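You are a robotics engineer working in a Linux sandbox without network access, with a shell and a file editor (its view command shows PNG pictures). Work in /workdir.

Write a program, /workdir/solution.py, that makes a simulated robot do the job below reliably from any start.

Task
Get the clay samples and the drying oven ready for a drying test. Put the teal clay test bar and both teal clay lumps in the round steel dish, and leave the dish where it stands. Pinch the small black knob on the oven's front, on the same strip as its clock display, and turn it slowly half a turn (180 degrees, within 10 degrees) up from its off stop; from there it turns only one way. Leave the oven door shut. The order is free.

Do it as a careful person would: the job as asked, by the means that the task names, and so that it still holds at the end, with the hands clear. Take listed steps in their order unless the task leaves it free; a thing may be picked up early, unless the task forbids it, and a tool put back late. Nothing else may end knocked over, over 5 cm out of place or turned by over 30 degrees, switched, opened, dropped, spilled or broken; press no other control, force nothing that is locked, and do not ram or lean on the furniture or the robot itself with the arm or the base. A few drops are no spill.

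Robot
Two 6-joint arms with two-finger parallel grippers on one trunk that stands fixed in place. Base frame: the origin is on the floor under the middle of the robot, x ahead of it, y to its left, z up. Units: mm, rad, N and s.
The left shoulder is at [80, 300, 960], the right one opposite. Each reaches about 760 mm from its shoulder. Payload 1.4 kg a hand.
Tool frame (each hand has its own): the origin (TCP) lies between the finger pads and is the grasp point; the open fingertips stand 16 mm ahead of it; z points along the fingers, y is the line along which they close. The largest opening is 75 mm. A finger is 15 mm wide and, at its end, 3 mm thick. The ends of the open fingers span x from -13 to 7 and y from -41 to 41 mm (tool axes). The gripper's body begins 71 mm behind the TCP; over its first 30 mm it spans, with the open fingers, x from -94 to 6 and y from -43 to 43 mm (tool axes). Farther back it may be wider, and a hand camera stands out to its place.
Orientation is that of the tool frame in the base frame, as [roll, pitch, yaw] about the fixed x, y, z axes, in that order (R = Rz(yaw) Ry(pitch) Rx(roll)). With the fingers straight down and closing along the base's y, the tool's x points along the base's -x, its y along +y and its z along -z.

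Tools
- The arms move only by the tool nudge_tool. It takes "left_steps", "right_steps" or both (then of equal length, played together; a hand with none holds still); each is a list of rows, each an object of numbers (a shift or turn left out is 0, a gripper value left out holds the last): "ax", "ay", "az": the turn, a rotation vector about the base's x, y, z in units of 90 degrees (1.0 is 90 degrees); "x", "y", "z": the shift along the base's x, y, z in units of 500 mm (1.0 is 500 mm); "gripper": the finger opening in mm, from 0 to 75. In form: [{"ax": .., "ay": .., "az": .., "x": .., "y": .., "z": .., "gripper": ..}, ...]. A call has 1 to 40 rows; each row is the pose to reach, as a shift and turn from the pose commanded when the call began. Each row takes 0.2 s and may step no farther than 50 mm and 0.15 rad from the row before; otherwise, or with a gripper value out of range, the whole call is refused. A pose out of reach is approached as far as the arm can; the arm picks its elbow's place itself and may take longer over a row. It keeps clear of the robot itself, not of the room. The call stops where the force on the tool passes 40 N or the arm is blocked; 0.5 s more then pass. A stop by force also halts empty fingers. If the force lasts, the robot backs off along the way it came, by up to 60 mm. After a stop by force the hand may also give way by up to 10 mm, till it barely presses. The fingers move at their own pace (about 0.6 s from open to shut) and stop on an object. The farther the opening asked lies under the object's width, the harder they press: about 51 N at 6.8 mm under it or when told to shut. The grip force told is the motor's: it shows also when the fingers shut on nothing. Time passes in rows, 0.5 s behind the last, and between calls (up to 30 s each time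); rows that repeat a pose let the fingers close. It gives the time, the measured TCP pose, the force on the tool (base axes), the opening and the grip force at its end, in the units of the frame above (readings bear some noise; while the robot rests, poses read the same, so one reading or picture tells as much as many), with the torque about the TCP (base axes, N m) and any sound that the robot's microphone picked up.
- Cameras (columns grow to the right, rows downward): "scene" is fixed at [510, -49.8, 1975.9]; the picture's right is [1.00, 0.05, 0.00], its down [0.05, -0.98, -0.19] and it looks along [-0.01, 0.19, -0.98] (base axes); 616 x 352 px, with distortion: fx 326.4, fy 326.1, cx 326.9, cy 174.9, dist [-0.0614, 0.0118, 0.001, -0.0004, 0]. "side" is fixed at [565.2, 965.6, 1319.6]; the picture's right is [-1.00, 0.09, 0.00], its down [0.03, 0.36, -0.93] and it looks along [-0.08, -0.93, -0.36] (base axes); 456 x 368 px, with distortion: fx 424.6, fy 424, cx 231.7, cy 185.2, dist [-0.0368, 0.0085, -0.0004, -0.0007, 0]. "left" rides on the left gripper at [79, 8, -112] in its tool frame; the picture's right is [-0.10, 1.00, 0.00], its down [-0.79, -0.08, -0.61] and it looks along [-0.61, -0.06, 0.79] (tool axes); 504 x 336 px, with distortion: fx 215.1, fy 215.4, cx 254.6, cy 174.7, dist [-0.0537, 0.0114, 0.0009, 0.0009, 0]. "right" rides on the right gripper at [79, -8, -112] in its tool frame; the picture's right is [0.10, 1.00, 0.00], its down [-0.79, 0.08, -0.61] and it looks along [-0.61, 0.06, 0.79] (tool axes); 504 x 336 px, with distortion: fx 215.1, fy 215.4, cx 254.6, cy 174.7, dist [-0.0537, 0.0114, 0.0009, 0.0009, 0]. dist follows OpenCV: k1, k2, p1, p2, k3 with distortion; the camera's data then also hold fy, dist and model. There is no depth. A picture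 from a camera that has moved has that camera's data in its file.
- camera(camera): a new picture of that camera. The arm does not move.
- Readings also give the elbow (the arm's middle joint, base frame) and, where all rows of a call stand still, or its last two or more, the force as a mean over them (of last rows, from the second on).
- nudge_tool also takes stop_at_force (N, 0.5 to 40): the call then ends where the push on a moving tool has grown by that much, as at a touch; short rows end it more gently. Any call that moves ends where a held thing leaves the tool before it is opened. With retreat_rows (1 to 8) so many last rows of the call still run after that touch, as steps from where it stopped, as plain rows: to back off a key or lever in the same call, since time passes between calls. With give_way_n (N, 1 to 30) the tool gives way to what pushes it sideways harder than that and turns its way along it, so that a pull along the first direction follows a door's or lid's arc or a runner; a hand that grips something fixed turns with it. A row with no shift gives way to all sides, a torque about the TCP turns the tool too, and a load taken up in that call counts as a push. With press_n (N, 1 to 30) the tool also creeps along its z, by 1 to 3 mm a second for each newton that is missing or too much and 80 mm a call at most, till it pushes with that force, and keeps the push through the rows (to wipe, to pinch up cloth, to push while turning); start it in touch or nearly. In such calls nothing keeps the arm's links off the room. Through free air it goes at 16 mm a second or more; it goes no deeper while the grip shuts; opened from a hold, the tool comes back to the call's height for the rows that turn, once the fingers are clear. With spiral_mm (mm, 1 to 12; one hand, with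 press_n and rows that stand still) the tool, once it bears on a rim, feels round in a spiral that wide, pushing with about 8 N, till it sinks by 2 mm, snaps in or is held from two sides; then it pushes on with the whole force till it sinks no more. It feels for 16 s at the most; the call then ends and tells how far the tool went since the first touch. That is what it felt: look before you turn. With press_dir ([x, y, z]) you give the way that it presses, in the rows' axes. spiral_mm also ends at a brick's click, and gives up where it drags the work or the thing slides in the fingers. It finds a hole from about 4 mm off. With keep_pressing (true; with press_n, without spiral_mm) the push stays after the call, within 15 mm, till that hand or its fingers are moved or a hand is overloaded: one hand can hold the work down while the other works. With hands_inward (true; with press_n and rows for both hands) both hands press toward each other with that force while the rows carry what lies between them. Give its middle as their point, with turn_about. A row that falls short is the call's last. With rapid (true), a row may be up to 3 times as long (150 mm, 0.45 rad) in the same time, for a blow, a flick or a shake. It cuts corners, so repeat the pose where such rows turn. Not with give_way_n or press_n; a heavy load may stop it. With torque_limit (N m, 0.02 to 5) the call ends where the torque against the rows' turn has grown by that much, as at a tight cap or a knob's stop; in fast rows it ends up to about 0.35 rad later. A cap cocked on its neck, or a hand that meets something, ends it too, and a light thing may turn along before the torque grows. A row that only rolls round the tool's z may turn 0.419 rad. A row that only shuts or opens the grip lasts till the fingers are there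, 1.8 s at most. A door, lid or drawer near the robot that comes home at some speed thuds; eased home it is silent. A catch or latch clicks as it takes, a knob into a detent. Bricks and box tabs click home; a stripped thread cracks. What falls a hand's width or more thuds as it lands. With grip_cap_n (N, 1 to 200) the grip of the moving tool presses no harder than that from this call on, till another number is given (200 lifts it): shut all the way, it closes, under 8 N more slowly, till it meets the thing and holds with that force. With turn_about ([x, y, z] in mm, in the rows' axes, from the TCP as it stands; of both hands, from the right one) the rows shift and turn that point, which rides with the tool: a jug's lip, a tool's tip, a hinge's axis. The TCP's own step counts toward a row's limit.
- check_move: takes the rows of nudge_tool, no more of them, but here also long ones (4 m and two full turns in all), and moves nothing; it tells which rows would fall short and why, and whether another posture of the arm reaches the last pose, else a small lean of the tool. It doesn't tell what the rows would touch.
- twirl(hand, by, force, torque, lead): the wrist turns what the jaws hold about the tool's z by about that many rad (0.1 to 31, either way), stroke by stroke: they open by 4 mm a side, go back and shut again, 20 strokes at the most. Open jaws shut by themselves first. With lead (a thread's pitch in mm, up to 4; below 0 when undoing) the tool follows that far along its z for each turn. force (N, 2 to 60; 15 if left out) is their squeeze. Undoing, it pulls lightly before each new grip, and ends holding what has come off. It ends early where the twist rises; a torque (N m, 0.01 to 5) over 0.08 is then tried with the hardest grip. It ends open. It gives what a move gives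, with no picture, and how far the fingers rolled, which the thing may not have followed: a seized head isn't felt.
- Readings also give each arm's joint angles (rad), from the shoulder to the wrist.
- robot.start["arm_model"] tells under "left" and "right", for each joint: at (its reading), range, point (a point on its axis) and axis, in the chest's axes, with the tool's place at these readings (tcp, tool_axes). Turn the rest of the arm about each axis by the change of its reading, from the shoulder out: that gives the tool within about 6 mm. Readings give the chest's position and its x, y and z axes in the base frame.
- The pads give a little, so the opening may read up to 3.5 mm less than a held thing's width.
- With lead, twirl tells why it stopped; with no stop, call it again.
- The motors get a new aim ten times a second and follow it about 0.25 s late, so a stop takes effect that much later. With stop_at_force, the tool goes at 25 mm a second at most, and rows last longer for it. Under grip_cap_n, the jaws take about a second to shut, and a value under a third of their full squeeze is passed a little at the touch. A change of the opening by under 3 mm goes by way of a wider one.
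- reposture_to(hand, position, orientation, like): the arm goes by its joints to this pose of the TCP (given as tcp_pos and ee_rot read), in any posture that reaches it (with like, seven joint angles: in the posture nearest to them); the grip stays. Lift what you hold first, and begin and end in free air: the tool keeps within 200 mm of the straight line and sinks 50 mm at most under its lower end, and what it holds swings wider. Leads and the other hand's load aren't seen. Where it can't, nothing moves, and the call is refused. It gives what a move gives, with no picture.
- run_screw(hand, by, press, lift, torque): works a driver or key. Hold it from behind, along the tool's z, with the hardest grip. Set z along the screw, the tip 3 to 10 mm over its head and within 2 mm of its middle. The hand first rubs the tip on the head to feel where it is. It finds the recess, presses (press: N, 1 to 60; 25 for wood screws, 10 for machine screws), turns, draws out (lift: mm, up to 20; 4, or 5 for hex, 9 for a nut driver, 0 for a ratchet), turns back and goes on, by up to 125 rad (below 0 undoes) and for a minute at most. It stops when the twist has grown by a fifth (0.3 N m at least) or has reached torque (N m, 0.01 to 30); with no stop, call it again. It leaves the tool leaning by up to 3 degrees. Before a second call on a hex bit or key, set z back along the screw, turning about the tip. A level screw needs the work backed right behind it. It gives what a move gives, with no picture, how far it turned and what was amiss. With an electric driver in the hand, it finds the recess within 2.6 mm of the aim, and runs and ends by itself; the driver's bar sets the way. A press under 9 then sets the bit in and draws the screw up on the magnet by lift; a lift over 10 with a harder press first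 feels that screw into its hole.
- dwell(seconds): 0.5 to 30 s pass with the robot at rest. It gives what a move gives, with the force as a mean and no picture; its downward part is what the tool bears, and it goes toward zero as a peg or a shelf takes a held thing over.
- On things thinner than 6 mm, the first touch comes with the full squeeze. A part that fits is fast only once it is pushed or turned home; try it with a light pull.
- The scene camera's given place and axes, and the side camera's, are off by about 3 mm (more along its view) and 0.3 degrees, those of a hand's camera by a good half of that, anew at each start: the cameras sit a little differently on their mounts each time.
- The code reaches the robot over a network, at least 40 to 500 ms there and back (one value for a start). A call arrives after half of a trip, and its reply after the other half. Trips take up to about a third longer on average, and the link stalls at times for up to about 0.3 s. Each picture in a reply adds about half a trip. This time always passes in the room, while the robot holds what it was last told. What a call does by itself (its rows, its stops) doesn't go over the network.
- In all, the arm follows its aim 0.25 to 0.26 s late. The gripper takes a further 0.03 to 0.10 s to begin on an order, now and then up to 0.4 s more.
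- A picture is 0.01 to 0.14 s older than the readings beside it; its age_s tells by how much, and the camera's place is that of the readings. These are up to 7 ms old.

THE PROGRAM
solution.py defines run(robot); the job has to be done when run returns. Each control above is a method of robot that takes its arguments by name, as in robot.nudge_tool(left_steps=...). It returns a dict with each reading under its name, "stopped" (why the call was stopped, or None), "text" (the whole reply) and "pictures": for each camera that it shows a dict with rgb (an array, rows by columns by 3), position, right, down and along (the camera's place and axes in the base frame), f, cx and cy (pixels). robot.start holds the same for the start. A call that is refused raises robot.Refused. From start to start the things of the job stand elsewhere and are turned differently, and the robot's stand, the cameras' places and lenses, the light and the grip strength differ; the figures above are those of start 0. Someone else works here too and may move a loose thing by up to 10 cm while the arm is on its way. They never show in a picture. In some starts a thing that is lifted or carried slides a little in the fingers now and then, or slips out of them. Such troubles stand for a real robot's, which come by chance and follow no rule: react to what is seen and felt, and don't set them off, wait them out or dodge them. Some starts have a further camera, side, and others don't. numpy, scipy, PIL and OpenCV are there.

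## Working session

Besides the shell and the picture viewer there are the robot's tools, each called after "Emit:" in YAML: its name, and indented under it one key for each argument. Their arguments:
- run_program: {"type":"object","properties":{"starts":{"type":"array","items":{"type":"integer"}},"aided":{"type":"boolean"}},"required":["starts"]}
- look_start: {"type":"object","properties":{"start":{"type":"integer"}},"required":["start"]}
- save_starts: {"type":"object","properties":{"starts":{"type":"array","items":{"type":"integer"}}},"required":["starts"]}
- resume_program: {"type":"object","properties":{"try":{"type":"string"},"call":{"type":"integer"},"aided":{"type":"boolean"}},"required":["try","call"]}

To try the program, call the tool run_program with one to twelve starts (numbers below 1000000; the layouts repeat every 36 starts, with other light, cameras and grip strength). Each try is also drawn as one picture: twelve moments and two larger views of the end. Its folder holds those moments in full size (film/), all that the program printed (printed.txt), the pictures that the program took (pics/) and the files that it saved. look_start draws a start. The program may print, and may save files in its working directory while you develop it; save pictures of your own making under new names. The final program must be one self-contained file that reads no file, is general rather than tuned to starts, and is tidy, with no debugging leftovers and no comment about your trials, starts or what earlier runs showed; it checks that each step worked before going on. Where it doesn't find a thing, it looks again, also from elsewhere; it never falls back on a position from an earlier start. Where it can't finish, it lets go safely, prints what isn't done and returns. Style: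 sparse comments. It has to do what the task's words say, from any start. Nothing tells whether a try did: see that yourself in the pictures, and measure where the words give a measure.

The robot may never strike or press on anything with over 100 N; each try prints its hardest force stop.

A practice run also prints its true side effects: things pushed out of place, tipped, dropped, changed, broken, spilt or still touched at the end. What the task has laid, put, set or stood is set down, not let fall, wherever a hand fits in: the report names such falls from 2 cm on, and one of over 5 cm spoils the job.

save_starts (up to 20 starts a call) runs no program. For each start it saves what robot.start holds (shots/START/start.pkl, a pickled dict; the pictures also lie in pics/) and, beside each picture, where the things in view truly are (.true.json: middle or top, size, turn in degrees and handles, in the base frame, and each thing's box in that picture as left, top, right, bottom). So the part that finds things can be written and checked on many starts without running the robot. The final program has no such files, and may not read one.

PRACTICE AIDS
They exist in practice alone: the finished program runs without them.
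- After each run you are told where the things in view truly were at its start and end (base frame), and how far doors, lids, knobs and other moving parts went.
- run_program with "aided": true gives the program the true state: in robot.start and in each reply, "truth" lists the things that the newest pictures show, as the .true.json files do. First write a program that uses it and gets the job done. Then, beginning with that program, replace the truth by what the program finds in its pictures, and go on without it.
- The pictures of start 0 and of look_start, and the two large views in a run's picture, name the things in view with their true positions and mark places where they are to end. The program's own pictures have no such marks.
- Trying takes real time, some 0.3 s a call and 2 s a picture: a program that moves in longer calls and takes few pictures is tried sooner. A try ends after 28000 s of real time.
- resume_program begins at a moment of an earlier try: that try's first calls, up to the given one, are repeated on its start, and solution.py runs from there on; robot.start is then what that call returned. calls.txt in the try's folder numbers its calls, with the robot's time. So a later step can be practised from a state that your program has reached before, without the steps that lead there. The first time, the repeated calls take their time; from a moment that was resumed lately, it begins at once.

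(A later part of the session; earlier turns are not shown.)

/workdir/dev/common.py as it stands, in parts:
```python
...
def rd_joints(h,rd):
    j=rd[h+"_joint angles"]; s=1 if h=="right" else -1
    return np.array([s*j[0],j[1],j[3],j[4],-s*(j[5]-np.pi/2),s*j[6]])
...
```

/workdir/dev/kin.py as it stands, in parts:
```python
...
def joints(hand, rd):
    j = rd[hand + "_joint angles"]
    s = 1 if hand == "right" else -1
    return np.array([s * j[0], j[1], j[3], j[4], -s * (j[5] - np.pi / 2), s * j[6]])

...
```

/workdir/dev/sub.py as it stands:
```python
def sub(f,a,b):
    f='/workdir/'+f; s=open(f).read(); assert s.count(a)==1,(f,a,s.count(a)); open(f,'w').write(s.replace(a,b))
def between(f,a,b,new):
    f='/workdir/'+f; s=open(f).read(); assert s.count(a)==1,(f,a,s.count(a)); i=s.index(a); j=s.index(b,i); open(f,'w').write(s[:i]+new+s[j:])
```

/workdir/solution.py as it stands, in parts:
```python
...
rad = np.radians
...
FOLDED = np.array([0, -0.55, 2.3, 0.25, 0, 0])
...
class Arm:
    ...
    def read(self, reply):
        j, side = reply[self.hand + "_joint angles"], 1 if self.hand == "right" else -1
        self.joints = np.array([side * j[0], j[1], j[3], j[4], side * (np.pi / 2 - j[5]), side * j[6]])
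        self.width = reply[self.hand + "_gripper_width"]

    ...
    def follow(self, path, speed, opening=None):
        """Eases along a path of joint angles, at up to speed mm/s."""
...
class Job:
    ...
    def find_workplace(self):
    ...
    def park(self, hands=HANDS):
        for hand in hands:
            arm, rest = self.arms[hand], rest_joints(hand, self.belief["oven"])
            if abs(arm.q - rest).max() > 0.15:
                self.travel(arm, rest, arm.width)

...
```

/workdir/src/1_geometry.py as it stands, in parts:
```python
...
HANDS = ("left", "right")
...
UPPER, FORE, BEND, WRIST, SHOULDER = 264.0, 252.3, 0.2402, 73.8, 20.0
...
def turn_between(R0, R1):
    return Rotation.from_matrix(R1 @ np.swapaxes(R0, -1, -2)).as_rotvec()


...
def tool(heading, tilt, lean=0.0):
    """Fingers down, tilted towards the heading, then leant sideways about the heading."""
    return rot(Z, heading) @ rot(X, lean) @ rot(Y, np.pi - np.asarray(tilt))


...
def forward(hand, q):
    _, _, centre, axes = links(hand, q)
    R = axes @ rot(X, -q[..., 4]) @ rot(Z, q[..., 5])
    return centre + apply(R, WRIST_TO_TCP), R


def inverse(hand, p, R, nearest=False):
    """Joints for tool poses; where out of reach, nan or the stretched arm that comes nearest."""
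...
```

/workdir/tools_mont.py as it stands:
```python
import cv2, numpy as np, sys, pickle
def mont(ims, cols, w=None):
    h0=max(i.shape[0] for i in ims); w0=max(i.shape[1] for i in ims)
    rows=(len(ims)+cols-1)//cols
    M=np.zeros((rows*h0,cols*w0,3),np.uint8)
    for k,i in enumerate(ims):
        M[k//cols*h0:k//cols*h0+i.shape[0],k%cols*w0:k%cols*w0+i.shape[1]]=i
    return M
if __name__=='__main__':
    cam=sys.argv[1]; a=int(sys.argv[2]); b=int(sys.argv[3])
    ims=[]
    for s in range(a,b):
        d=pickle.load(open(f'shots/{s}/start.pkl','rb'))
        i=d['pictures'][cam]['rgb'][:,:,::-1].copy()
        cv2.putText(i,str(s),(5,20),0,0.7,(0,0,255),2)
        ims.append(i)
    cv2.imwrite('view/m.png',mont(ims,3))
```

```bash
cd /workdir/dev && cat common.py replay.py | head -80; python3 - <<'P'
from common import *
L=pickle.load(open('/workdir/runs/016_start13/log.pkl','rb'))
print([k for k in L[0][2]])
for i in (36,37,38,42,43,44): print(i,{k:v for k,v in L[i][2].items() if 'reach' in k or 'allow' in k or k=='clock'})
P
```

```text
import sys,glob,os,pickle,json
sys.path.insert(0,'/workdir/dev'); sys.path.insert(0,'/workdir')
import numpy as np
np.set_printoptions(precision=2,suppress=True,linewidth=170)
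from cam import shot
from tools_mont import mont
SRC='\n\n'.join(open(f).read() for f in sorted(glob.glob('/workdir/src/*.py')))
exec(compile(SRC,'SRC','exec'))
def truth_places(T):
    out={};k=0
    for t in T:
        c=t['centre']
        if 'dial' in t['name']: out['oven']=np.array([t['pivot'][0],t['pivot'][1],np.arctan2(t['axis'][1],t['axis'][0]),0,0])
        elif 'test bar' in t['name']: out['bar']=np.array([c[0],c[1],np.radians(t['yaw']),0,0])
        elif 'dish' in t['name']: out['dish']=np.array([c[0],c[1],0.,0,0])
        elif 'lump' in t['name']: out[LUMPS[k]]=np.array([c[0],c[1],0.,0,0]); k+=1
    return out
ALL=sorted(int(s) for s in os.listdir('/workdir/shots'))
def rd_joints(h,rd):
    j=rd[h+"_joint angles"]; s=1 if h=="right" else -1
    return np.array([s*j[0],j[1],j[3],j[4],-s*(j[5]-np.pi/2),s*j[6]])
def mkview(name,pic,st): return View(name,pic,{h:rd_joints(h,st) for h in HANDS},{h:st[h+'_gripper_width'] for h in HANDS},dict.fromkeys(HANDS))
def drawfit(b,v,scale=1):
    im=v.rgb[:,:,::-1].copy(); fr=b.free_pixels(v); im[fr<.5]=im[fr<.5]*.6+(90,0,0); im=cv2.resize(im.clip(0,255).astype(np.uint8),None,fx=scale,fy=scale)
    m=b.linearise(v,b.x,4)
    if m is not None:
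        for u in m[0]: cv2.circle(im,tuple(((u+.5)*scale).astype(int).tolist()),1 if scale>1 else 0,(0,0,255),-1)
    return im
def pics(run):
    log=pickle.load(open(f'/workdir/runs/{run}/log.pkl','rb'))
    for k,(tag,rd) in enumerate(log):
        if 'left_tcp_pos' in rd: st=rd
        for h in('left','right'):
            if tag.startswith('pic '+h): yield h,rd['pictures'][h],st
from replay import replay
def restore(e,after=False):
    b=Belief(); x,P=(e['x1'],e['P1']) if after else (e['x'],e['P'])
    src=[];dst=[]
    for k,s in e['slot'].items():
        if k in b.slot:
            n=min(s.stop-s.start,b.slot[k].stop-b.slot[k].start); src+=list(range(s.start,s.start+n)); dst+=list(range(b.slot[k].start,b.slot[k].start+n))
    b.x[dst]=x[src]; b.P[np.ix_(dst,dst)]=P[np.ix_(src,src)]; b.known=set(e['known']); b.knob_angle=e['knob']
    return b,View(e['name'],e['pic'],e['joints'],e['widths'],e['loads'])
"""Re-run a try's own solution.py on its logged replies, collecting the belief before every observe()."""
import sys,pickle,os,io,contextlib,copy,numpy as np
def replay(run,quiet=True):
    d=f'/workdir/runs/{run}'
    log=pickle.load(open(d+'/log.pkl','rb'))
    if os.path.exists(d+'/obs.pkl'):
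        O=pickle.load(open(d+'/obs.pkl','rb'))
        for e in O:
            if 'pic' not in e: e['pic']=log[e['n']][2]['pictures'][e['name']]
        return O
    class Fake:
        start=log[0][2]; Refused=type('Refused',(Exception,),{}); k=0
        def __getattr__(s,name):
            def call(**kw):
                s.k+=1; assert log[s.k][0]==name,(s.k,name,log[s.k][0]); return log[s.k][2]
            return call
    g={'REPLAY':True}; exec(compile(open(d+'/solution.py').read(),'sol','exec'),g)
    out=[]; f=g['Belief'].observe; fake=Fake()
    def obs(b,v,*a,**k):
        fr=sys._getframe(1); callers=[]
        while fr: callers.append(fr.f_code.co_name); fr=fr.f_back
        e=dict(n=fake.k,name=v.name,x=b.x.copy(),P=b.P.copy(),slot=b.slot,known=set(b.known),knob=b.knob_angle,pic=log[fake.k][2]['pictures'][v.name],joints=v.joints,widths=v.widths,loads=v.loads,truth=copy.deepcopy(g['SPY'].truth),callers=callers)
        e['res']=f(b,v,*a,**k); e['x1']=b.x.copy(); e['P1']=b.P.copy(); out.append(e); return e['res']
    g['Belief'].observe=obs
    with contextlib.redirect_stdout(io.StringIO()) as s: g['run'](fake)
    if fake.k!=len(log)-1: print('replay ended early',fake.k,len(log),s.getvalue()[-400:])
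    pickle.dump(out,open(d+'/obs.pkl','wb')); return out
if __name__=='__main__':
    for r in sys.argv[1:]: print(r,len(replay(r)))
['stopped', 'text', 'clock', 'left_tcp_pos', 'left_ee_rot', 'left_ft_force', 'left_moment', 'left_gripper_width', 'left_finger_force', 'left_joint angles', 'left_elbow', 'right_tcp_pos', 'right_ee_rot', 'right_ft_force', 'right_moment', 'right_gripper_width', 'right_finger_force', 'right_joint angles', 'right_elbow', 'chest position', 'chest axes', 'truth', 'pictures', 'arm_model']
36 {'clock': 56.6, "right joints allow a turn about the tool's z of": [2.094, -2.094]}
37 {'clock': 57.5, 'right hand out of reach, approached as far as the arm can': "row 1 (row 1: the arm can't take that pose from this posture; short by 4.0 mm and 0.017 rad)", "right joints allow a turn about the tool's z of": [0.349, -0.349]}
38 {'clock': 58.2, 'right hand out of reach, approached as far as the arm can': "row 1 (row 1: the arm can't take that pose from this posture; short by 3.0 mm and 0.017 rad)", "right joints allow a turn about the tool's z of": [2.094, -2.094]}
42 {'clock': 63.0, 'right hand out of reach, approached as far as the arm can': "row 1 (row 1: the arm can't take that pose from this posture; short by 16.0 mm and 0.0 rad)", "right joints allow a turn about the tool's z of": [2.094, -2.094]}
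43 {'clock': 64.2, 'right hand out of reach, approached as far as the arm can': "row 1 (row 1: the arm can't take that pose from this posture; short by 5.0 mm and 0.017 rad)", "right joints allow a turn about the tool's z of": [2.094, -2.094]}
44 {'clock': 66.8, 'right hand out of reach, approached as far as the arm can': 'row 9 (row 9: the arm is stretched; short by 21.0 mm and 0.052 rad)', "right joints allow a turn about the tool's z of": [0.349, -0.524]}
```

```bash
cd /workdir/dev && cat > t_cmd.py <<'P'
from common import *
def cmds(run,start=None):
    L=pickle.load(open(f'/workdir/runs/{run}/log.pkl','rb'))
    st=L[0][2]; cmd={}
    for h in HANDS:
        p,R=forward(h,rd_joints(h,st))
        cmd[h]=(np.array([400,300 if h=='left' else -300,900.]),tool(0,0)) if start is None else (p,R)
    out=[]
    for i,(n,kw,rd) in enumerate(L):
        if n!='nudge_tool': continue
        h='left' if 'left_steps' in kw else 'right'; r=kw[h+'_steps'][-1]
        p,R=cmd[h]; p=p+500*np.array([r[k] for k in 'xyz']); R=Rotation.from_rotvec(np.pi/2*np.array([r[k] for k in('ax','ay','az')])).as_matrix()@R
        cmd[h]=(p,R)
        if rd['stopped'] or any('out of reach' in k for k in rd): break
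        out.append((i,h,p,R,rd_joints(h,rd),np.array(rd[h+'_tcp_pos']),rd[h+'_finger_force']))
    return out,st
if __name__=='__main__':
    for run in sys.argv[1:]:
        o,st=cmds(run)
        print(run,[ (st[h+'_tcp_pos'],np.degrees(rd_joints(h,st)).round(1)) for h in HANDS])
        for i,h,p,R,j,tcp,f in o[:60]:
            q=inverse(h,p,R)
            print(i,h[0],'meas',np.degrees(j).round(1),'cmd-meas',np.degrees(q-j).round(1),'dp',(p-tcp).round(1),'fk-read',(forward(h,j)[0]-tcp).round(1))
P
python3 t_cmd.py 016_start13
```

```text
016_start13 [([398.4, 302.5, 884.9], array([ 0.2, 26.7, 93.2, 59.7,  0.3,  0.3])), ([396.0, -299.6, 884.2], array([ 0.3, 26.8, 93.3, 60.1, -0.4, -0.3]))]
2 l meas [ -0.1 -31.8 131.9  14.6  -0.2  -0.1] cmd-meas [-0.4  0.8 -3.8  2.9 -0.  -0.4] dp [ 2.2 -2.7 15.6] fk-read [ 0.1 -0.2  0. ]
3 r meas [ -0.1 -31.6 131.7  14.6   0.3  -0.1] cmd-meas [-0.6  0.8 -3.4  2.   0.9  0.7] dp [ 3.6 -0.3 15.3] fk-read [ 0.  -0.1 -0.4]
5 r meas [ 9.1 23.5 73.9 48.1 -4.9  7.5] cmd-meas [-0.   2.1 -6.4  4.4 -0.1  0.6] dp [ 5.3  0.5 14.5] fk-read [-0.3 -0.2 -0.2]
7 r meas [ 28.3  41.9  45.8  62.4 -15.1  22.1] cmd-meas [-0.3  3.6 -9.4  5.7  0.3  0.4] dp [ 4.4  0.3 12.3] fk-read [-0.1  0.1  0. ]
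9 r meas [ 47.7  52.3  44.8  38.2 -33.9  38.4] cmd-meas [-0.3  1.5 -5.5  2.8  0.2  0.3] dp [ 5.2  2.3 14. ] fk-read [ 0.  -0.1 -0.6]
11 r meas [ 46.9  52.   44.5  37.4 -32.9  37.7] cmd-meas [-0.7  0.4 -6.2  3.6  0.6 -0.2] dp [ 6.2 -1.1 27.9] fk-read [-0.2  0.6 -0.4]
12 r meas [ 45.6  55.3  44.1  33.8 -32.   36.4] cmd-meas [-0.7  1.6 -5.1  3.   1.  -0.2] dp [ 6.5 -0.7  9.6] fk-read [0.1 0.2 0.2]
13 r meas [ 45.1  56.7  43.4  32.8 -31.4  36.2] cmd-meas [-0.6  1.4 -5.2  3.4  0.8 -0.3] dp [ 5.9 -1.4 11.4] fk-read [ 0.7 -0.6 -0.3]
14 r meas [ 44.9  57.5  43.   32.2 -31.2  36. ] cmd-meas [-0.6  1.8 -5.3  3.1  0.7 -0.5] dp [ 6.3 -0.3  9.6] fk-read [-0.3  0.7  0.3]
15 r meas [ 44.5  59.6  41.7  31.5 -31.1  35.3] cmd-meas [-0.6  1.2 -4.3  2.8  0.9 -0.2] dp [ 5.7 -1.5  9.8] fk-read [ 0.4 -0.1  0.5]
16 r meas [ 44.3  61.   40.2  30.9 -30.9  35.1] cmd-meas [-0.7  1.1 -4.   2.7  1.  -0. ] dp [ 5.3 -2.4  8.2] fk-read [-0.1 -0.1 -0.2]
17 r meas [ 44.1  61.2  40.4  31.2 -30.6  35.1] cmd-meas [-0.6  1.2 -3.5  3.4  0.8  0.1] dp [ 2.5 -4.5  2.7] fk-read [ 0.1 -0.1  0.1]
18 r meas [ 44.1  61.1  41.   30.7 -31.   35. ] cmd-meas [-0.6  1.3 -4.2  3.9  1.2  0.2] dp [ 1.3 -2.8  4.1] fk-read [-0.7  0.4  0. ]
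19 r meas [ 44.   62.1  36.8  35.3 -30.4  35.2] cmd-meas [-0.5  1.3 -7.2  3.   0.6  0.1] dp [ 9.2  3.  27.9] fk-read [0.  0.1 0.1]
21 r meas [17.5 21.3 95.8  9.9 -8.1 16.1] cmd-meas [-0.7 -1.4 -3.3  1.   1.   0.2] dp [ 9.8 -0.4 33.7] fk-read [ 0.1  0.1 -0.4]
23 r meas [17.1 21.4 95.6  9.1 -7.7 16.1] cmd-meas [-0.6  0.2 -4.5  1.4  0.8  0.5] dp [13.8  0.5 27.2] fk-read [ 0.2 -0.6 -0.1]
24 r meas [17.1 22.4 96.8  7.6 -7.6 16.3] cmd-meas [-0.6 -0.1 -3.3  1.6  0.6  0.6] dp [ 9.4 -1.2 21. ] fk-read [ 0.1 -0.5  0.6]
25 r meas [17.  23.  98.3  5.9 -7.6 16.3] cmd-meas [-0.5 -0.2 -3.4  1.5  0.5  0.8] dp [10.2  0.1 20.6] fk-read [-0.2  0.1 -0.6]
26 r meas [17.2 23.9 99.7  3.7 -7.6 16.5] cmd-meas [-0.4 -0.3 -3.2  1.5  0.3  0.7] dp [10.1  0.8 20.9] fk-read [ 0.2 -0.2 -0.1]
27 r meas [ 17.   24.8 101.    1.4  -7.6  16.4] cmd-meas [-0.5 -0.4 -3.   1.6  0.1  0.8] dp [10.  -0.6 20.1] fk-read [ 0.1  0.1 -0.4]
28 r meas [ 17.2  24.7 101.2   1.   -7.7  16.6] cmd-meas [-0.4 -1.8 -2.7  1.2  0.1  0.6] dp [ 9.8  0.1 31.8] fk-read [-0.  -0.3 -0.3]
```

```bash
cd /workdir/dev && cat > t_cmd2.py <<'P'
from t_cmd import *
from scipy.optimize import least_squares
for run in sorted(os.listdir('/workdir/runs')):
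    if not run.startswith(sys.argv[1]): continue
    L=pickle.load(open(f'/workdir/runs/{run}/log.pkl','rb'))
    oor=[i for i,(n,kw,rd) in enumerate(L) if any('out of reach' in k for k in rd)]
    o,st=cmds(run,'meas')
    print(run,'oor',oor,'n',len(o),'stops',[(i,rd['stopped'][:30]) for i,(n,kw,rd) in enumerate(L) if rd.get('stopped')])
    for h in HANDS:
        e=[x for x in o if x[1]==h and x[6]<5]
        if len(e)<15: continue
        P=np.array([x[2] for x in e]);R=np.array([x[3] for x in e]);J=np.array([x[4] for x in e])
        a1,a2,a3=J[:,1],J[:,1]+J[:,2]-BEND,J[:,1:4].sum(1)
        def res(x):
            q=inverse(h,P+x[:3],R@Rotation.from_rotvec(x[3:6]/100).as_matrix(),nearest=False)
            d=np.degrees(np.nan_to_num(q-J,nan=0.1))
            w=0.24*np.sin(a3)+0.044*np.cos(a3)*-1
            d[:,1]+=x[6]*np.sin(a1)+x[7]*np.sin(a2)+x[8]*np.sin(a3); d[:,2]+=x[9]*np.sin(a2)+x[10]*np.sin(a3); d[:,3]+=x[11]*np.sin(a3)
            return np.r_[d.ravel(),0.3*x[6:]]
        r=least_squares(res,np.zeros(12),loss='soft_l1')
        print('   ',h,len(e),'off',r.x[:3].round(1),'rot',np.degrees(r.x[3:6]/100).round(1),'start',np.array(st[h+'_tcp_pos'])+r.x[:3].round(1),'g',r.x[6:].round(2),'rms',res(r.x)[:-6].reshape(-1,6).std(0).round(2),'min elbow',np.degrees(J[:,2].min()).round())
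P
python3 t_cmd2.py 016
```

```text
016_start1 oor [] n 38 stops [(48, 'stopped in row 3 (left hand): ')]
    left 24 off [-1.4  0.4  1. ] rot [-0.1  0.2  0. ] start [397.1 300.8 886.4] g [-0.68 -0.09  0.26  0.25  0.02 -0.62] rms [0.14 0.37 0.47 0.41 0.3  0.27] min elbow 40.0
016_start11 oor [] n 230 stops []
    left 61 off [-0.7  0.1  2.2] rot [ 0.  -0.  -0.1] start [397. 301. 888.] g [-0.79  0.34 -0.26  0.76 -0.76 -0.13] rms [0.22 0.53 0.59 0.65 0.3  0.22] min elbow 32.0
    right 43 off [-2.5 -1.7  0.1] rot [ 0.3  0.4 -0. ] start [ 395.7 -305.   884.4] g [-1.1   0.48 -0.07 -0.35  0.33 -0.2 ] rms [0.23 0.66 0.5  0.78 0.36 0.31] min elbow 52.0
016_start13 oor [29, 37, 38, 42, 43, 44] n 21 stops []
016_start15 oor [] n 64 stops [(82, 'stopped in row 25 (left hand):')]
    left 34 off [-1.8 -0.7  2.5] rot [ 0.1 -0.2  0. ] start [396.6 298.4 888.2] g [-0.95  0.66 -0.26 -0.14  0.01  0.09] rms [0.19 0.52 0.38 0.69 0.29 0.24] min elbow 44.0
016_start16 oor [] n 135 stops []
    right 79 off [-1.3 -0.6  2.4] rot [ 0.1 -0.  -0. ] start [ 396.4 -301.3  887.2] g [-0.75  0.22  0.1  -0.15  0.16 -0.39] rms [0.26 0.66 0.55 0.49 0.43 0.23] min elbow 31.0
016_start17 oor [] n 168 stops []
    left 44 off [-0.  -1.   4.3] rot [ 0.1 -0.2  0.1] start [394.  301.1 896.1] g [-0.23 -0.69  0.9   2.6  -2.27 -0.89] rms [0.16 0.71 0.66 0.64 0.24 0.21] min elbow 24.0
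    right 64 off [-1.   0.  -0.1] rot [ 0.   0.1 -0.1] start [ 396.7 -301.6  884. ] g [-0.7  -0.21  0.44  0.12 -0.21 -0.01] rms [0.18 0.7  0.52 0.58 0.34 0.3 ] min elbow 35.0
016_start18 oor [] n 178 stops []
    left 40 off [-2.3 -0.6 -2.8] rot [0.1 0.4 0.2] start [395.6 303.1 882.8] g [-0.82 -0.11  0.45 -0.47 -0.33  0.5 ] rms [0.18 0.56 0.38 0.58 0.24 0.22] min elbow 41.0
    right 75 off [-0.9 -0.9 -0.1] rot [ 0.2  0.2 -0. ] start [ 397.1 -303.8  884.5] g [-0.69  0.05  0.16 -0.07 -0.03 -0.09] rms [0.2  0.71 0.47 0.56 0.32 0.28] min elbow 31.0
016_start19 oor [] n 116 stops [(138, 'stopped in row 3 (right hand):')]
    left 48 off [-2.8  0.5  2.5] rot [ 0.   0.3 -0. ] start [394.4 298.9 887.8] g [-0.88  1.17 -0.62 -0.86  1.16 -0.77] rms [0.17 0.7  0.69 0.61 0.23 0.18] min elbow 36.0
    right 34 off [-3.5  0.3  2.1] rot [-0.1  0.3 -0.1] start [ 393.2 -300.4  886.4] g [-0.68  0.71 -0.3   0.21 -0.16 -0.68] rms [0.19 0.72 0.75 0.54 0.19 0.21] min elbow 30.0
016_start24 oor [] n 157 stops []
    left 18 off [-0.  -2.3  1.4] rot [ 0.2 -0.1  0.2] start [396.1 294.7 888.2] g [-1.28  0.28 -0.49  0.59 -0.54 -0.18] rms [0.16 0.86 0.62 0.59 0.27 0.19] min elbow 32.0
    right 77 off [-1.5  0.4 -1.2] rot [-0.1  0.2  0.1] start [ 395.6 -300.3  883.7] g [-0.7  -0.41  0.68 -0.46 -0.    0.23] rms [0.21 0.61 0.62 0.75 0.42 0.31] min elbow 34.0
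016_start3 oor [] n 143 stops []
    left 39 off [ 0.8 -0.   4.2] rot [-0.1 -0.5  0.1] start [397.6 300.7 889.2] g [-0.68  0.48 -0.41  0.22 -0.11  0.26] rms [0.17 0.63 0.63 0.7  0.33 0.23] min elbow 36.0
    right 55 off [-2.4 -0.3  3.4] rot [-0.   0.4 -0. ] start [ 394.2 -301.3  888.2] g [-0.62  0.33  0.27  0.87 -0.4  -1.21] rms [0.19 0.8  0.67 0.55 0.3  0.32] min elbow 36.0
016_start30 oor [] n 218 stops []
    left 55 off [-0.1 -0.1 -0.5] rot [0.1 0.1 0.1] start [397.5 302.6 884.7] g [-0.39 -1.1   1.7   1.38 -2.33  0.1 ] rms [0.22 0.76 0.61 0.87 0.28 0.23] min elbow 35.0
    right 73 off [-1.8 -1.1  2.4] rot [0. 0. 0.] start [ 395.9 -303.9  886.8] g [-0.55  0.12  0.45  0.54 -1.11  0.08] rms [0.2  0.67 0.57 0.47 0.33 0.25] min elbow 32.0
016_start4 oor [] n 145 stops []
    left 28 off [ 1.4 -0.2  1.8] rot [ 0.  -0.4 -0. ] start [398.6 299.4 886.9] g [-0.62 -0.09  0.    0.94 -1.36  0.64] rms [0.17 0.76 0.51 0.69 0.22 0.23] min elbow 37.0
    right 65 off [-1.9 -0.4  1.2] rot [0.  0.2 0.1] start [ 395.5 -297.9  885.8] g [-0.6   0.42 -0.05 -0.6   0.54 -0.23] rms [0.21 0.68 0.68 0.56 0.33 0.19] min elbow 41.0
```

```bash
cd /workdir/dev && python3 - <<'P'
from common import *
L=pickle.load(open('/workdir/runs/016_start13/log.pkl','rb'))
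for i in (27,28,29,30): 
    print(i,{k:v for k,v in L[i][2].items() if k not in('truth','pictures') and not k.startswith(('left','chest'))}); print('   ',L[i][1])
P
sed -n 25,40p ../runs/016_start13/calls.txt | cut -c1-200
```

```text
27 {'stopped': None, 'clock': 41.4, 'right_tcp_pos': [570.1, -154.0, 926.2], 'right_ee_rot': [2.898, 0.906, 2.967], 'right_ft_force': [0.3, 1.6, 0.6], 'right_moment': [-0.02, 0.08, 0.03], 'right_gripper_width': 29.4, 'right_finger_force': 56.8, 'right_joint angles': [0.297, 0.433, 0.0, 1.763, 0.024, 1.703, 0.286], 'right_elbow': [185.1, -262.0, 1199.9], "right joints allow a turn about the tool's z of": [1.745, -2.269]}
    {'right_steps': [{'x': 0.0012445780556654426, 'y': -0.003059024377409571, 'z': -0.01105979599587863, 'ax': -0.0006989460107297799, 'ay': -6.327268704927588e-05, 'az': -0.0023712163815325614}, {'x': 0.002293202586474081, 'y': -0.006179202721956017, 'z': -0.02208138843769643, 'ax': -0.0013982336522511947, 'ay': -0.00012460158649534752, 'az': -0.004742310260726465}]}
28 {'stopped': None, 'clock': 42.6, 'right_tcp_pos': [570.3, -152.1, 927.1], 'right_ee_rot': [2.892, 0.911, 2.964], 'right_ft_force': [7.2, 2.3, -1.6], 'right_moment': [-0.06, 0.1, 0.11], 'right_gripper_width': 29.4, 'right_finger_force': 56.4, 'right_joint angles': [0.3, 0.431, 0.0, 1.766, 0.017, 1.705, 0.29], 'right_elbow': [184.1, -260.9, 1200.2], "right joints allow a turn about the tool's z of": [1.745, -2.269]}
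    {'right_steps': [{'x': 5.377212773623796e-05, 'y': 0.001740451036004572, 'z': 0.00834841865859994, 'ax': 0.001736320161205624, 'ay': -0.006633226270812882, 'az': 0.0005966967703893233}, {'x': 3.484660378717308e-05, 'y': 0.003460618749723494, 'z': 0.016704636373776113, 'ax': 0.003490569901438358, 'ay': -0.013261601815622803, 'az': 0.0011904131041316603}, {'x': -5.677973497813582e-05, 'y': 0.005160080359847541, 'z': 0.025067970663672442, 'ax': 0.005262754285255009, 'ay': -0.019885086429627344, 'az': 0.0017811138867862785}]}
29 {'stopped': None, 'clock': 43.9, 'right_tcp_pos': [569.1, -152.7, 925.7], 'right_ee_rot': [2.899, 0.904, 2.97], 'right_ft_force': [-1.8, -0.8, -0.9], 'right_mean force': [-1.65, -0.75, -0.81], 'right_moment': [0.03, -0.08, -0.02], 'right_gripper_width': 39.4, 'right_finger_force': 0.1, 'right_joint angles': [0.3, 0.431, 0.0, 1.765, 0.024, 1.705, 0.288], 'right_elbow': [185.0, -261.0, 1199.8], 'right hand out of reach, approached as far as the arm can': "row 1 (row 1: the arm can't take that pose from this posture; short by 0.0 mm and 0.052 rad)", "right joints allow a turn about the tool's z of": [1.745, -2.269]}
    {'right_steps': [{'x': 0.0, 'y': 0.0, 'z': 0.0, 'ax': 0.0, 'ay': 0.0, 'az': 0.0, 'gripper': 39.4}, {'x': 0.0, 'y': 0.0, 'z': 0.0, 'ax': 0.0, 'ay': 0.0, 'az': 0.0, 'gripper': 39.4}, {'x': 0.0, 'y': 0.0, 'z': 0.0, 'ax': 0.0, 'ay': 0.0, 'az': 0.0, 'gripper': 39.4}, {'x': 0.0, 'y': 0.0, 'z': 0.0, 'ax': 0.0, 'ay': 0.0, 'az': 0.0, 'gripper': 39.4}], 'grip_cap_n': 200}
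30 {'stopped': None, 'clock': 45.7, 'right_tcp_pos': [571.6, -152.5, 968.9], 'right_ee_rot': [2.927, 0.871, 2.99], 'right_ft_force': [0.3, -0.1, -3.0], 'right_moment': [0.02, -0.04, 0.02], 'right_gripper_width': 39.4, 'right_finger_force': 0.1, 'right_joint angles': [0.298, 0.412, 0.0, 1.59, 0.258, 1.703, 0.288], 'right_elbow': [180.0, -263.1, 1201.8], "right joints allow a turn about the tool's z of": [1.745, -2.269]}
    {'right_steps': [{'x': -0.00600473362117782, 'y': -0.0018592319369504365, 'z': -6.139972012488216e-05, 'ax': -0.005439440201013331, 'ay': 0.017567678785135918, 'az': -6.96360853333858e-18}, {'x': -0.006256593641561267, 'y': -0.0019372147790014652, 'z': 0.014110971848668896, 'ax': -0.005439279208367607, 'ay': 0.01756715882959223, 'az': -4.003859148533167e-18}, {'x': -0.0066249451816472625, 'y': -0.0020512666238554403, 'z': 0.032961241666055456, 'ax': -0.005439137157612074, 'ay': 0.01756670005038845, 'az': -9.755092100291682e-18}, {'x': -0.006971196685232599, 'y': -0.002158475684955647, 'z': 0.05178604964082797, 'ax': -0.005438937465153832, 'ay': 0.017566055106638275, 'az': -9.00005392012639e-18}, {'x': -0.007255916485443549, 'y': -0.0022466328254768086, 'z': 0.06592291571018563, 'ax': -0.0054388412063246395, 'ay': 0.01756574422093519, 'az': -7.955944078150161e-18}, {'x': -0.007453229355407984, 'y': -0.002307726358104901, 'z': 0.07537780925857691, 'ax': -0.0054387909975309335, 'ay': 0.017565582062343932, 'az': -8.068121143136072e-19}]}
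25 39.3 s nudge_tool
26 40.5 s nudge_tool
27 41.4 s nudge_tool
28 42.6 s nudge_tool
29 43.9 s nudge_tool
30 45.7 s nudge_tool
31 48.5 s nudge_tool
32 48.5 s camera
33 54.1 s nudge_tool
34 54.1 s camera
35 55.6 s nudge_tool
36 56.6 s nudge_tool
37 57.5 s nudge_tool
38 58.2 s nudge_tool
39 59.2 s nudge_tool
40 60.1 s nudge_tool
```

```bash
cd /workdir/dev && sed -i "s/        if rd\['stopped'\] or any('out of reach' in k for k in rd): break/        if rd['stopped'] or (not ALLROWS and any('out of reach' in k for k in rd)): break/; s/^def cmds/ALLROWS=False\ndef cmds/" t_cmd.py && python3 - <<'P'
import t_cmd
from t_cmd import *
t_cmd.ALLROWS=True
o,st=cmds('016_start13','meas')
for i,h,p,R,j,tcp,f in o:
    if i<17 or i>39: continue
    q=inverse(h,p,R); Rm=forward(h,j)[1]
    print(i,h[0],'meas',np.degrees(j).round(1),'cmd-meas',np.degrees(q-j).round(1),'dp',(p-tcp).round(1),'dR',np.degrees(turn_between(Rm,R)).round(1))
P
python3 - <<'P'
import pickle,glob,os
for d in sorted(glob.glob('/workdir/runs/*/log.pkl')):
    try: L=pickle.load(open(d,'rb'))
    except Exception as e: continue
    for i,l in enumerate(L):
        rd=l[-1]
        for k in rd:
            if 'out of reach' in k and '016_start13' not in d: print(d[14:26],i,rd[k][:110],rd[k.split()[0]+'_joint angles'])
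P
```

```text
17 r meas [ 44.1  61.2  40.4  31.2 -30.6  35.1] cmd-meas [-0.3  0.6  0.9  0.2  0.3  0.1] dp [ -1.2  -4.3 -12.7] dR [-0.9  1.3 -0.1]
18 r meas [ 44.1  61.1  41.   30.7 -31.   35. ] cmd-meas [-0.3  0.7  0.2  0.7  0.7  0.2] dp [ -2.4  -2.6 -11.3] dR [-0.6  1.5  0.2]
19 r meas [ 44.   62.1  36.8  35.3 -30.4  35.2] cmd-meas [-0.2 -0.5 -0.6 -1.4  0.1 -0. ] dp [ 5.4  3.2 12.4] dR [ 1.7 -1.7 -0.1]
21 r meas [17.5 21.3 95.8  9.9 -8.1 16.1] cmd-meas [-0.3 -1.4 -0.  -2.   0.3 -0.1] dp [ 6.1 -0.1 18.2] dR [ 1.1 -3.2  0. ]
23 r meas [17.1 21.4 95.6  9.1 -7.7 16.1] cmd-meas [-0.2  0.2 -1.2 -1.6  0.2  0.2] dp [10.1  0.7 11.8] dR [ 1.  -2.5 -0.2]
24 r meas [17.1 22.4 96.8  7.6 -7.6 16.3] cmd-meas [-0.2  0.1 -0.2 -1.4  0.   0.3] dp [ 5.7 -0.9  5.5] dR [ 0.7 -1.4 -0.4]
25 r meas [17.  23.  98.3  5.9 -7.6 16.3] cmd-meas [-0.2  0.2 -0.5 -1.4 -0.1  0.5] dp [6.5 0.4 5.2] dR [ 0.8 -1.6 -0.6]
26 r meas [17.2 23.9 99.7  3.7 -7.6 16.5] cmd-meas [-0.   0.2 -0.4 -1.4 -0.3  0.4] dp [6.4 1.1 5.4] dR [ 0.6 -1.6 -0.5]
27 r meas [ 17.   24.8 101.    1.4  -7.6  16.4] cmd-meas [-0.1  0.2 -0.4 -1.3 -0.5  0.5] dp [ 6.3 -0.3  4.7] dR [ 0.6 -1.5 -0.8]
28 r meas [ 17.2  24.7 101.2   1.   -7.7  16.6] cmd-meas [ 0.  -1.2 -0.1 -1.7 -0.5  0.3] dp [ 6.1  0.3 16.3] dR [ 0.8 -2.9 -0.6]
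29 r meas [ 17.2  24.7 101.1   1.4  -7.7  16.5] cmd-meas [ 0.  -1.2 -0.  -2.1 -0.5  0.4] dp [ 7.3  0.9 17.7] dR [ 1.  -3.2 -0.7]
30 r meas [17.1 23.6 91.1 14.8 -7.6 16.5] cmd-meas [ 0.1 -2.5  3.3 -4.8 -0.7  0.4] dp [ 1.1 -0.4 12.2] dR [ 1.1 -3.9 -0.6]
31 r meas [ -0.5 -28.3 127.3  18.9   0.5  -2.6] cmd-meas [-0.8 -2.3  3.6 -3.7  1.3  0.2] dp [-2.6 -0.7 -2.7] dR [ 0.7 -2.5  0.2]
33 r meas [31.  51.7 39.3 47.6 -0.4 -1.1] cmd-meas [ 0.  -3.9  9.6 -8.3  0.5  0.7] dp [ 0.6  2.5 -4.4] dR [ 2.  -1.8 -0.2]
35 r meas [31.1 53.4 32.8 52.  -0.  -1.2] cmd-meas [-0.1 -6.  12.4 -9.3  0.6  0.8] dp [-1.   1.5  0.9] dR [ 2.4 -2.  -0.3]
36 r meas [30.9 59.5 20.6 60.3 -0.  -1.1] cmd-meas [ -0.3  -9.5  19.2 -13.5   0.8   0.9] dp [1.7 1.1 3.4] dR [ 3.  -2.6 -0.4]
37 r meas [31.  59.4 21.3 59.6 -0.  -1.1] cmd-meas [ -0.4 -10.4  28.9 -24.5   0.8   0.9] dp [ 11.6   6.2 -26.6] dR [ 4.1 -4.6 -0.5]
38 r meas [30.9 59.4 21.3 59.6 -0.  -1.1] cmd-meas [-0.4  0.4  4.2 -5.6  1.   0.9] dp [ 10.1   6.2 -19.4] dR [ 1.7 -0.2 -0.4]
39 r meas [30.9 60.3 18.7 61.1  0.2 -1. ] cmd-meas [-0.3 -0.1  6.8 -7.1  1.   0.9] dp [ 10.3   6.2 -26.6] dR [ 1.3  0.4 -0.3]
```

```bash
cd /workdir/dev && python3 - <<'P'
import t_cmd
from t_cmd import *
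Z0=[];A=[]
for run in sorted(os.listdir('/workdir/runs')):
    if run[:3] not in('014','015','016'): continue
    t_cmd.ALLROWS=False
    L=pickle.load(open(f'/workdir/runs/{run}/log.pkl','rb'))
    o,st=cmds(run,'meas')
    for i,h,p,R,j,tcp,f in o:
        r=L[i][1][h+'_steps'][-1]; d=np.linalg.norm(turn_between(forward(h,j)[1],R))
        (Z0 if 'grip_cap_n' in L[i][1] else A).append((round(d,3),run,i,round(np.linalg.norm(p-tcp)),f,np.degrees(j[2:4]).round()))
for S in(Z0,A):
    S.sort(key=lambda x:-x[0]); print(len(S)); [print('  ',s) for s in S[:12]]
P
```

```text
224
   (np.float64(0.115), '015_start30', 33, 34, 0.1, array([81., -1.]))
   (np.float64(0.115), '016_start11', 224, 43, 0.1, array([45., 27.]))
   (np.float64(0.102), '016_start30', 45, 32, 0.1, array([86., -2.]))
   (np.float64(0.091), '016_start30', 18, 29, 0.0, array([74., -1.]))
   (np.float64(0.089), '016_start24', 54, 36, 27.9, array([34., 24.]))
   (np.float64(0.085), '015_start30', 20, 28, 0.0, array([74., -1.]))
   (np.float64(0.083), '016_start17', 148, 31, 0.0, array([89.,  1.]))
   (np.float64(0.081), '016_start16', 103, 31, 0.4, array([83.,  3.]))
   (np.float64(0.081), '016_start4', 104, 28, 0.0, array([40., 43.]))
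   (np.float64(0.079), '016_start15', 64, 25, 0.0, array([63.,  9.]))
   (np.float64(0.077), '016_start24', 66, 21, 0.1, array([57., 30.]))
   (np.float64(0.073), '016_start3', 117, 24, 0.1, array([60., 20.]))
2216
   (np.float64(0.127), '016_start11', 160, 46, 24.7, array([46., 26.]))
   (np.float64(0.117), '016_start11', 129, 45, 25.9, array([44., 28.]))
   (np.float64(0.117), '016_start11', 184, 46, 24.1, array([44., 29.]))
   (np.float64(0.115), '014_start30', 153, 36, 59.9, array([48., 30.]))
   (np.float64(0.113), '016_start30', 183, 43, 28.6, array([45., 40.]))
   (np.float64(0.111), '016_start30', 29, 39, 46.3, array([48., 15.]))
   (np.float64(0.109), '014_start30', 164, 35, 60.6, array([51., 28.]))
   (np.float64(0.109), '016_start11', 223, 42, 26.0, array([45., 28.]))
   (np.float64(0.108), '016_start30', 16, 40, 46.4, array([46., 10.]))
   (np.float64(0.107), '014_start30', 152, 32, 59.5, array([48., 30.]))
   (np.float64(0.106), '014_start30', 306, 35, 29.4, array([53., 34.]))
   (np.float64(0.106), '016_start30', 43, 38, 46.1, array([56., 11.]))
```

```bash
cd /workdir/dev && cat > t_cmd3.py <<'P'
from common import *
from scipy.optimize import least_squares
def segments(run):
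    L=pickle.load(open(f'/workdir/runs/{run}/log.pkl','rb'))
    cmd={h:forward(h,rd_joints(h,L[0][2])) for h in HANDS}; seg={h:[('start',[])] for h in HANDS}
    for i,(n,kw,rd) in enumerate(L):
        if n=='reposture_to':
            h=kw['hand']; cmd[h]=np.array(kw['position']),Rotation.from_euler('xyz',kw['orientation']).as_matrix(); seg[h].append((f'anchor{i}',[]))
        if n!='nudge_tool': continue
        h='left' if 'left_steps' in kw else 'right'; r=kw[h+'_steps'][-1]
        p,R=cmd[h]; cmd[h]=p,R=p+500*np.array([r[k] for k in 'xyz']),Rotation.from_rotvec(np.pi/2*np.array([r[k] for k in('ax','ay','az')])).as_matrix()@R
        if rd['stopped'] or any('out of reach' in k for k in rd):
            cmd[h]=forward(h,rd_joints(h,rd)); seg[h].append((f'stop{i}',[]))
        elif rd[h+'_finger_force']<5 and len(kw[h+'_steps'])>4: seg[h][-1][1].append((p,R,rd_joints(h,rd)))
    return seg
for run in sorted(os.listdir('/workdir/runs')):
    if not any(run.startswith(a) for a in sys.argv[1:]): continue
    for h,S in segments(run).items():
      for name,e in S:
        if len(e)<6: continue
        P,R,J=(np.array([x[k] for x in e]) for k in range(3))
        def res(x):
            q=inverse(h,P+x[:3],R@Rotation.from_rotvec(x[3:6]/100).as_matrix())
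            d=np.degrees(np.nan_to_num(q-J,nan=0.1)); d[:,1]-=0.7*np.sin(J[:,1])
            return d.ravel()
        r=least_squares(res,np.zeros(6),loss='soft_l1')
        print(run,h,name,len(e),'off',r.x[:3].round(1),'rot',np.degrees(r.x[3:6]/100).round(1),'rms',res(r.x).reshape(-1,6).std(0).round(2),'min elbow',np.degrees(J[:,2].min()).round())
P
python3 t_cmd3.py 016_start1 016_start3
```

```text
016_start1 left start 9 off [-0.6  0.1  0.4] rot [-0. -0. -0.] rms [0.16 0.23 0.51 0.38 0.3  0.34] min elbow 40.0
016_start1 left stop48 10 off [0.2 0.7 1.1] rot [-0.2 -0.2 -0.1] rms [0.21 0.52 0.48 0.51 0.38 0.31] min elbow 44.0
016_start1 right start 14 off [ 0.3 -0.6 -3. ] rot [-0.3  0.7  0.1] rms [0.21 0.67 0.53 0.48 0.25 0.3 ] min elbow 53.0
016_start11 left start 22 off [-0.6  0.2  1. ] rot [-0.   0.  -0.1] rms [0.26 0.73 0.59 0.38 0.38 0.27] min elbow 32.0
016_start11 right start 14 off [ 0.6 -0.5 -0.5] rot [-0.   0.2 -0. ] rms [0.2  0.7  0.53 0.5  0.36 0.32] min elbow 52.0
016_start15 left start 13 off [-0.9  0.3  1.4] rot [ 0.  -0.1  0.1] rms [0.21 0.55 0.43 0.37 0.28 0.28] min elbow 44.0
016_start15 right start 14 off [-0.8 -0.5 -3.3] rot [ 0.1  0.6 -0.1] rms [0.23 0.68 0.52 0.4  0.35 0.3 ] min elbow 49.0
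016_start16 right start 24 off [-0.5 -1.8  0.9] rot [0.2 0.  0.1] rms [0.25 0.74 0.61 0.54 0.43 0.29] min elbow 31.0
016_start17 left start 14 off [-0.3 -2.5 -1.3] rot [0.3 0.2 0.1] rms [0.23 0.64 0.5  0.38 0.29 0.29] min elbow 24.0
016_start17 right start 18 off [-0.5 -0.8 -1.5] rot [-0.   0.2 -0. ] rms [0.23 0.78 0.67 0.59 0.3  0.27] min elbow 42.0
016_start18 left start 14 off [-1.4 -1.2  0.2] rot [0.2 0.1 0.2] rms [0.2  0.58 0.51 0.6  0.28 0.3 ] min elbow 43.0
016_start18 right start 23 off [ 0.5 -1.6 -0.1] rot [ 0.2 -0.   0. ] rms [0.27 0.72 0.53 0.53 0.35 0.34] min elbow 31.0
016_start19 left start 15 off [-0.8  1.3 -0.8] rot [-0.1  0.3 -0. ] rms [0.23 0.64 0.58 0.63 0.29 0.24] min elbow 36.0
016_start19 right start 9 off [-2.1 -0.8 -1.1] rot [-0.   0.3 -0.1] rms [0.24 0.74 0.5  0.47 0.26 0.28] min elbow 39.0
016_start19 right stop138 13 off [ 0.9 -1.6  0.5] rot [ 0.  -0.1  0.2] rms [0.18 0.79 0.33 0.51 0.35 0.35] min elbow 28.0
016_start3 left start 15 off [-0.   0.   1.9] rot [-0.2 -0.2  0. ] rms [0.23 0.7  0.73 0.43 0.41 0.28] min elbow 36.0
016_start3 right start 16 off [-0.8  0.6 -2.6] rot [-0.2  0.5  0. ] rms [0.23 0.77 0.75 0.46 0.31 0.24] min elbow 41.0
016_start30 left start 21 off [ 0.4 -0.2 -0.2] rot [ 0.1 -0.   0.2] rms [0.21 0.64 0.61 0.57 0.3  0.25] min elbow 37.0
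016_start30 right start 22 off [-1.  -0.3  2. ] rot [-0.  -0.  -0.1] rms [0.22 0.69 0.75 0.49 0.29 0.25] min elbow 32.0
```

```bash
cd /workdir && cat > dev/x_anchor.py <<'P'
np.set_printoptions(precision=1, suppress=True, linewidth=200)
def run(robot):
    job = Job(robot)
    job.find_workplace(); job.park()
    arm = job.arms['right']
    def show(tag, rd):
        arm.read(rd)
        print(tag, rd['clock'], 'tcp', rd['right_tcp_pos'], 'j', np.degrees(arm.joints), 'aim-j', np.degrees(arm.aim-arm.joints), rd['stopped'], [(k,v) for k,v in rd.items() if 'reach' in k], rd['right_gripper_width'])
    def anchor(q):
        p, R = forward('right', q)
        like = robot.dwell(seconds=0.5)
        show('before', like)
        try:
            rd = robot.reposture_to(hand='right', position=p.tolist(), orientation=Rotation.from_matrix(R).as_euler('xyz').tolist(), like=like['right_joint angles'])
        except robot.Refused as e:
            print('refused', e); return
        arm.aim = q.copy(); print(rd['text'][:300].replace('\n',' | ')); show('after', rd)
    anchor(arm.joints)
    for q in (rad([0, 10, 90, 40, 0, 0]), rad([0, 40, 40, 40, 0, 0]), rad([0, 45, 26, 50, 0, 0]), rad([0, 48, 20, 50, 0, 0])):
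        job.belief.x[:] = job.belief.x
        q = q + rad([-60,0,0,0,0,0])
        arm.follow(np.linspace(arm.q, q, 12), 200)
        anchor(arm.joints)
    rd = robot.nudge_tool(right_steps=[dict(x=0.01*k, y=-0.02*k) for k in range(1,6)]); show('far', rd)
    rd = robot.nudge_tool(right_steps=[dict(x=0)]*3); show('nil', rd)
    anchor(arm.joints)
    q = arm.joints.copy(); q[2] = 0.52; q[1] -= 0.12; q[3] -= 0.12
    anchor(q)
    arm.follow(np.linspace(arm.q, rad([-60, 10, 90, 40, 0, 0]), 12), 200); show('end', robot.dwell(seconds=0.5))
P
cat src/*.py dev/x_anchor.py > solution.py
```

```text
(no output)
```

Emit:
run_program:
  starts: [13]
  aided: true

```text
start 13: the program crashed; ended at 13 s after 6 calls; force stops 1, the hardest at 41 N; side effects: none; picture: runs/017_start13/film.png
truly, at the start (base frame, mm): clay test bar middle [567.0, 109.0, 912.0], turned 178.0 degrees; steel parts dish middle [574.0, -164.0, 921.0], turned 150.0 degrees; clay lump middle [604.0, 29.0, 909.0], turned -29.0 degrees; clay lump middle [683.0, 295.0, 910.0], turned 130.0 degrees; drying oven heat dial middle [704.0, -240.0, 972.0], turned to 0.0 degrees (shut 0.0, open 270.0); bench scale tare button middle [776.0, 420.0, 964.0], slid to -0.0 (shut 0.0, open 2.0)
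truly, at the end (base frame, mm): clay test bar middle [567.0, 109.0, 912.0], turned 178.0 degrees; steel parts dish middle [574.0, -164.0, 921.0], turned 150.0 degrees; clay lump middle [604.0, 29.0, 909.0], turned -29.0 degrees; clay lump middle [683.0, 295.0, 910.0], turned 130.0 degrees; drying oven heat dial middle [704.0, -240.0, 972.0], turned to 0.0 degrees (shut 0.0, open 270.0); bench scale tare button middle [776.0, 420.0, 964.0], slid to -0.0 (shut 0.0, open 2.0)
truly, parts that move: drying oven heat dial turns from 0 (shut) to 270 (open) degrees: 0 at the start, 0 to 0 on the way, 0 at the end; bench scale tare button slides from 0 (shut) to 2 (open) mm: -0 at the start, -0 to -0 on the way, -0 at the end; drying oven door turns from 0 (shut) to 110 (open) degrees: 0 at the start, 0 to 0 on the way, 0 at the end
before 9.6 tcp [392.6, -299.5, 1060.7] j [  0.1 -31.8 131.8  14.6   0.1   0. ] aim-j [-0.3 -0.2  0.4 -0.6  0.2  0.2] None [] 75.0
clock: 10.4 | left_tcp_pos: [392.8, 299.2, 1059.8] | left_ee_rot: [-3.14, 1.136, -3.141] | left_ft_force: [1.7, 0.2, 1.9] | left_moment: [0.03, 0.05, -0.02] | left_gripper_width: 75.0 | left_finger_force: 0.0 | left_joint angles: [0.002, -0.552, 0.0, 2.297, 0.26, 1.571, 0.0] | left_elbow: [-57.9, 300.1, 1185.1] | rig
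after 10.4 tcp [392.6, -299.2, 1060.7] j [  0.1 -31.8 131.8  14.7   0.1   0. ] aim-j [ 0.   0.   0.  -0.1  0.   0. ] None [] 75.0
Traceback (most recent call last):
  File "solution.py", line 1510, in run
    arm.follow(np.linspace(arm.q, q, 12), 200)
    ~~~~~~~~~~^^^^^^^^^^^^^^^^^^^^^^^^^^^^^^^^
  File "solution.py", line 1060, in follow
    self.send(chunk, opening)
    ~~~~~~~~~^^^^^^^^^^^^^^^^
  File "solution.py", line 1039, in send
    raise Trouble(f"the {self.hand} arm was stopped ({reply['stopped']})")
<run_path>.Trouble: the right arm was stopped (stopped in row 13 (right hand): the force on the tool passed its limit at 41 N (the readings are from after the stop); the commanded pose is now the measured one)
```

```bash
cd /workdir && sed -i "s/'right'/'left'/g; s/right_/left_/g; s/rad(\[-60,0,0,0,0,0\])/rad([100,0,0,0,0,0])/; s/rad(\[-60, 10/rad([100, 10/; s/x=0.01\*k, y=-0.02\*k/x=0, y=0.02*k/; s/print(rd\['text'\]\[:300\].replace('\\\\n',' | ')); //" dev/x_anchor.py && sed -i "s/^    anchor(arm.joints)\n    for/XX/" dev/x_anchor.py && python3 - <<'P'
import sys; sys.path.insert(0,'/workdir/dev')
from sub import *
sub('dev/x_anchor.py',"    for q in (rad","    arm.follow(np.linspace(arm.q, FOLDED + rad([100,0,0,0,0,0]), 12), 200)\n    for q in (rad")
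P
cat src/*.py dev/x_anchor.py > solution.py; cat dev/x_anchor.py | sed -n 10,30p
```

```text
        p, R = forward('left', q)
        like = robot.dwell(seconds=0.5)
        show('before', like)
        try:
            rd = robot.reposture_to(hand='left', position=p.tolist(), orientation=Rotation.from_matrix(R).as_euler('xyz').tolist(), like=like['left_joint angles'])
        except robot.Refused as e:
            print('refused', e); return
        arm.aim = q.copy(); show('after', rd)
    anchor(arm.joints)
    arm.follow(np.linspace(arm.q, FOLDED + rad([100,0,0,0,0,0]), 12), 200)
    for q in (rad([0, 10, 90, 40, 0, 0]), rad([0, 40, 40, 40, 0, 0]), rad([0, 45, 26, 50, 0, 0]), rad([0, 48, 20, 50, 0, 0])):
        job.belief.x[:] = job.belief.x
        q = q + rad([100,0,0,0,0,0])
        arm.follow(np.linspace(arm.q, q, 12), 200)
        anchor(arm.joints)
    rd = robot.nudge_tool(left_steps=[dict(x=0, y=0.02*k) for k in range(1,6)]); show('far', rd)
    rd = robot.nudge_tool(left_steps=[dict(x=0)]*3); show('nil', rd)
    anchor(arm.joints)
    q = arm.joints.copy(); q[2] = 0.52; q[1] -= 0.12; q[3] -= 0.12
    anchor(q)
    arm.follow(np.linspace(arm.q, rad([100, 10, 90, 40, 0, 0]), 12), 200); show('end', robot.dwell(seconds=0.5))
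```

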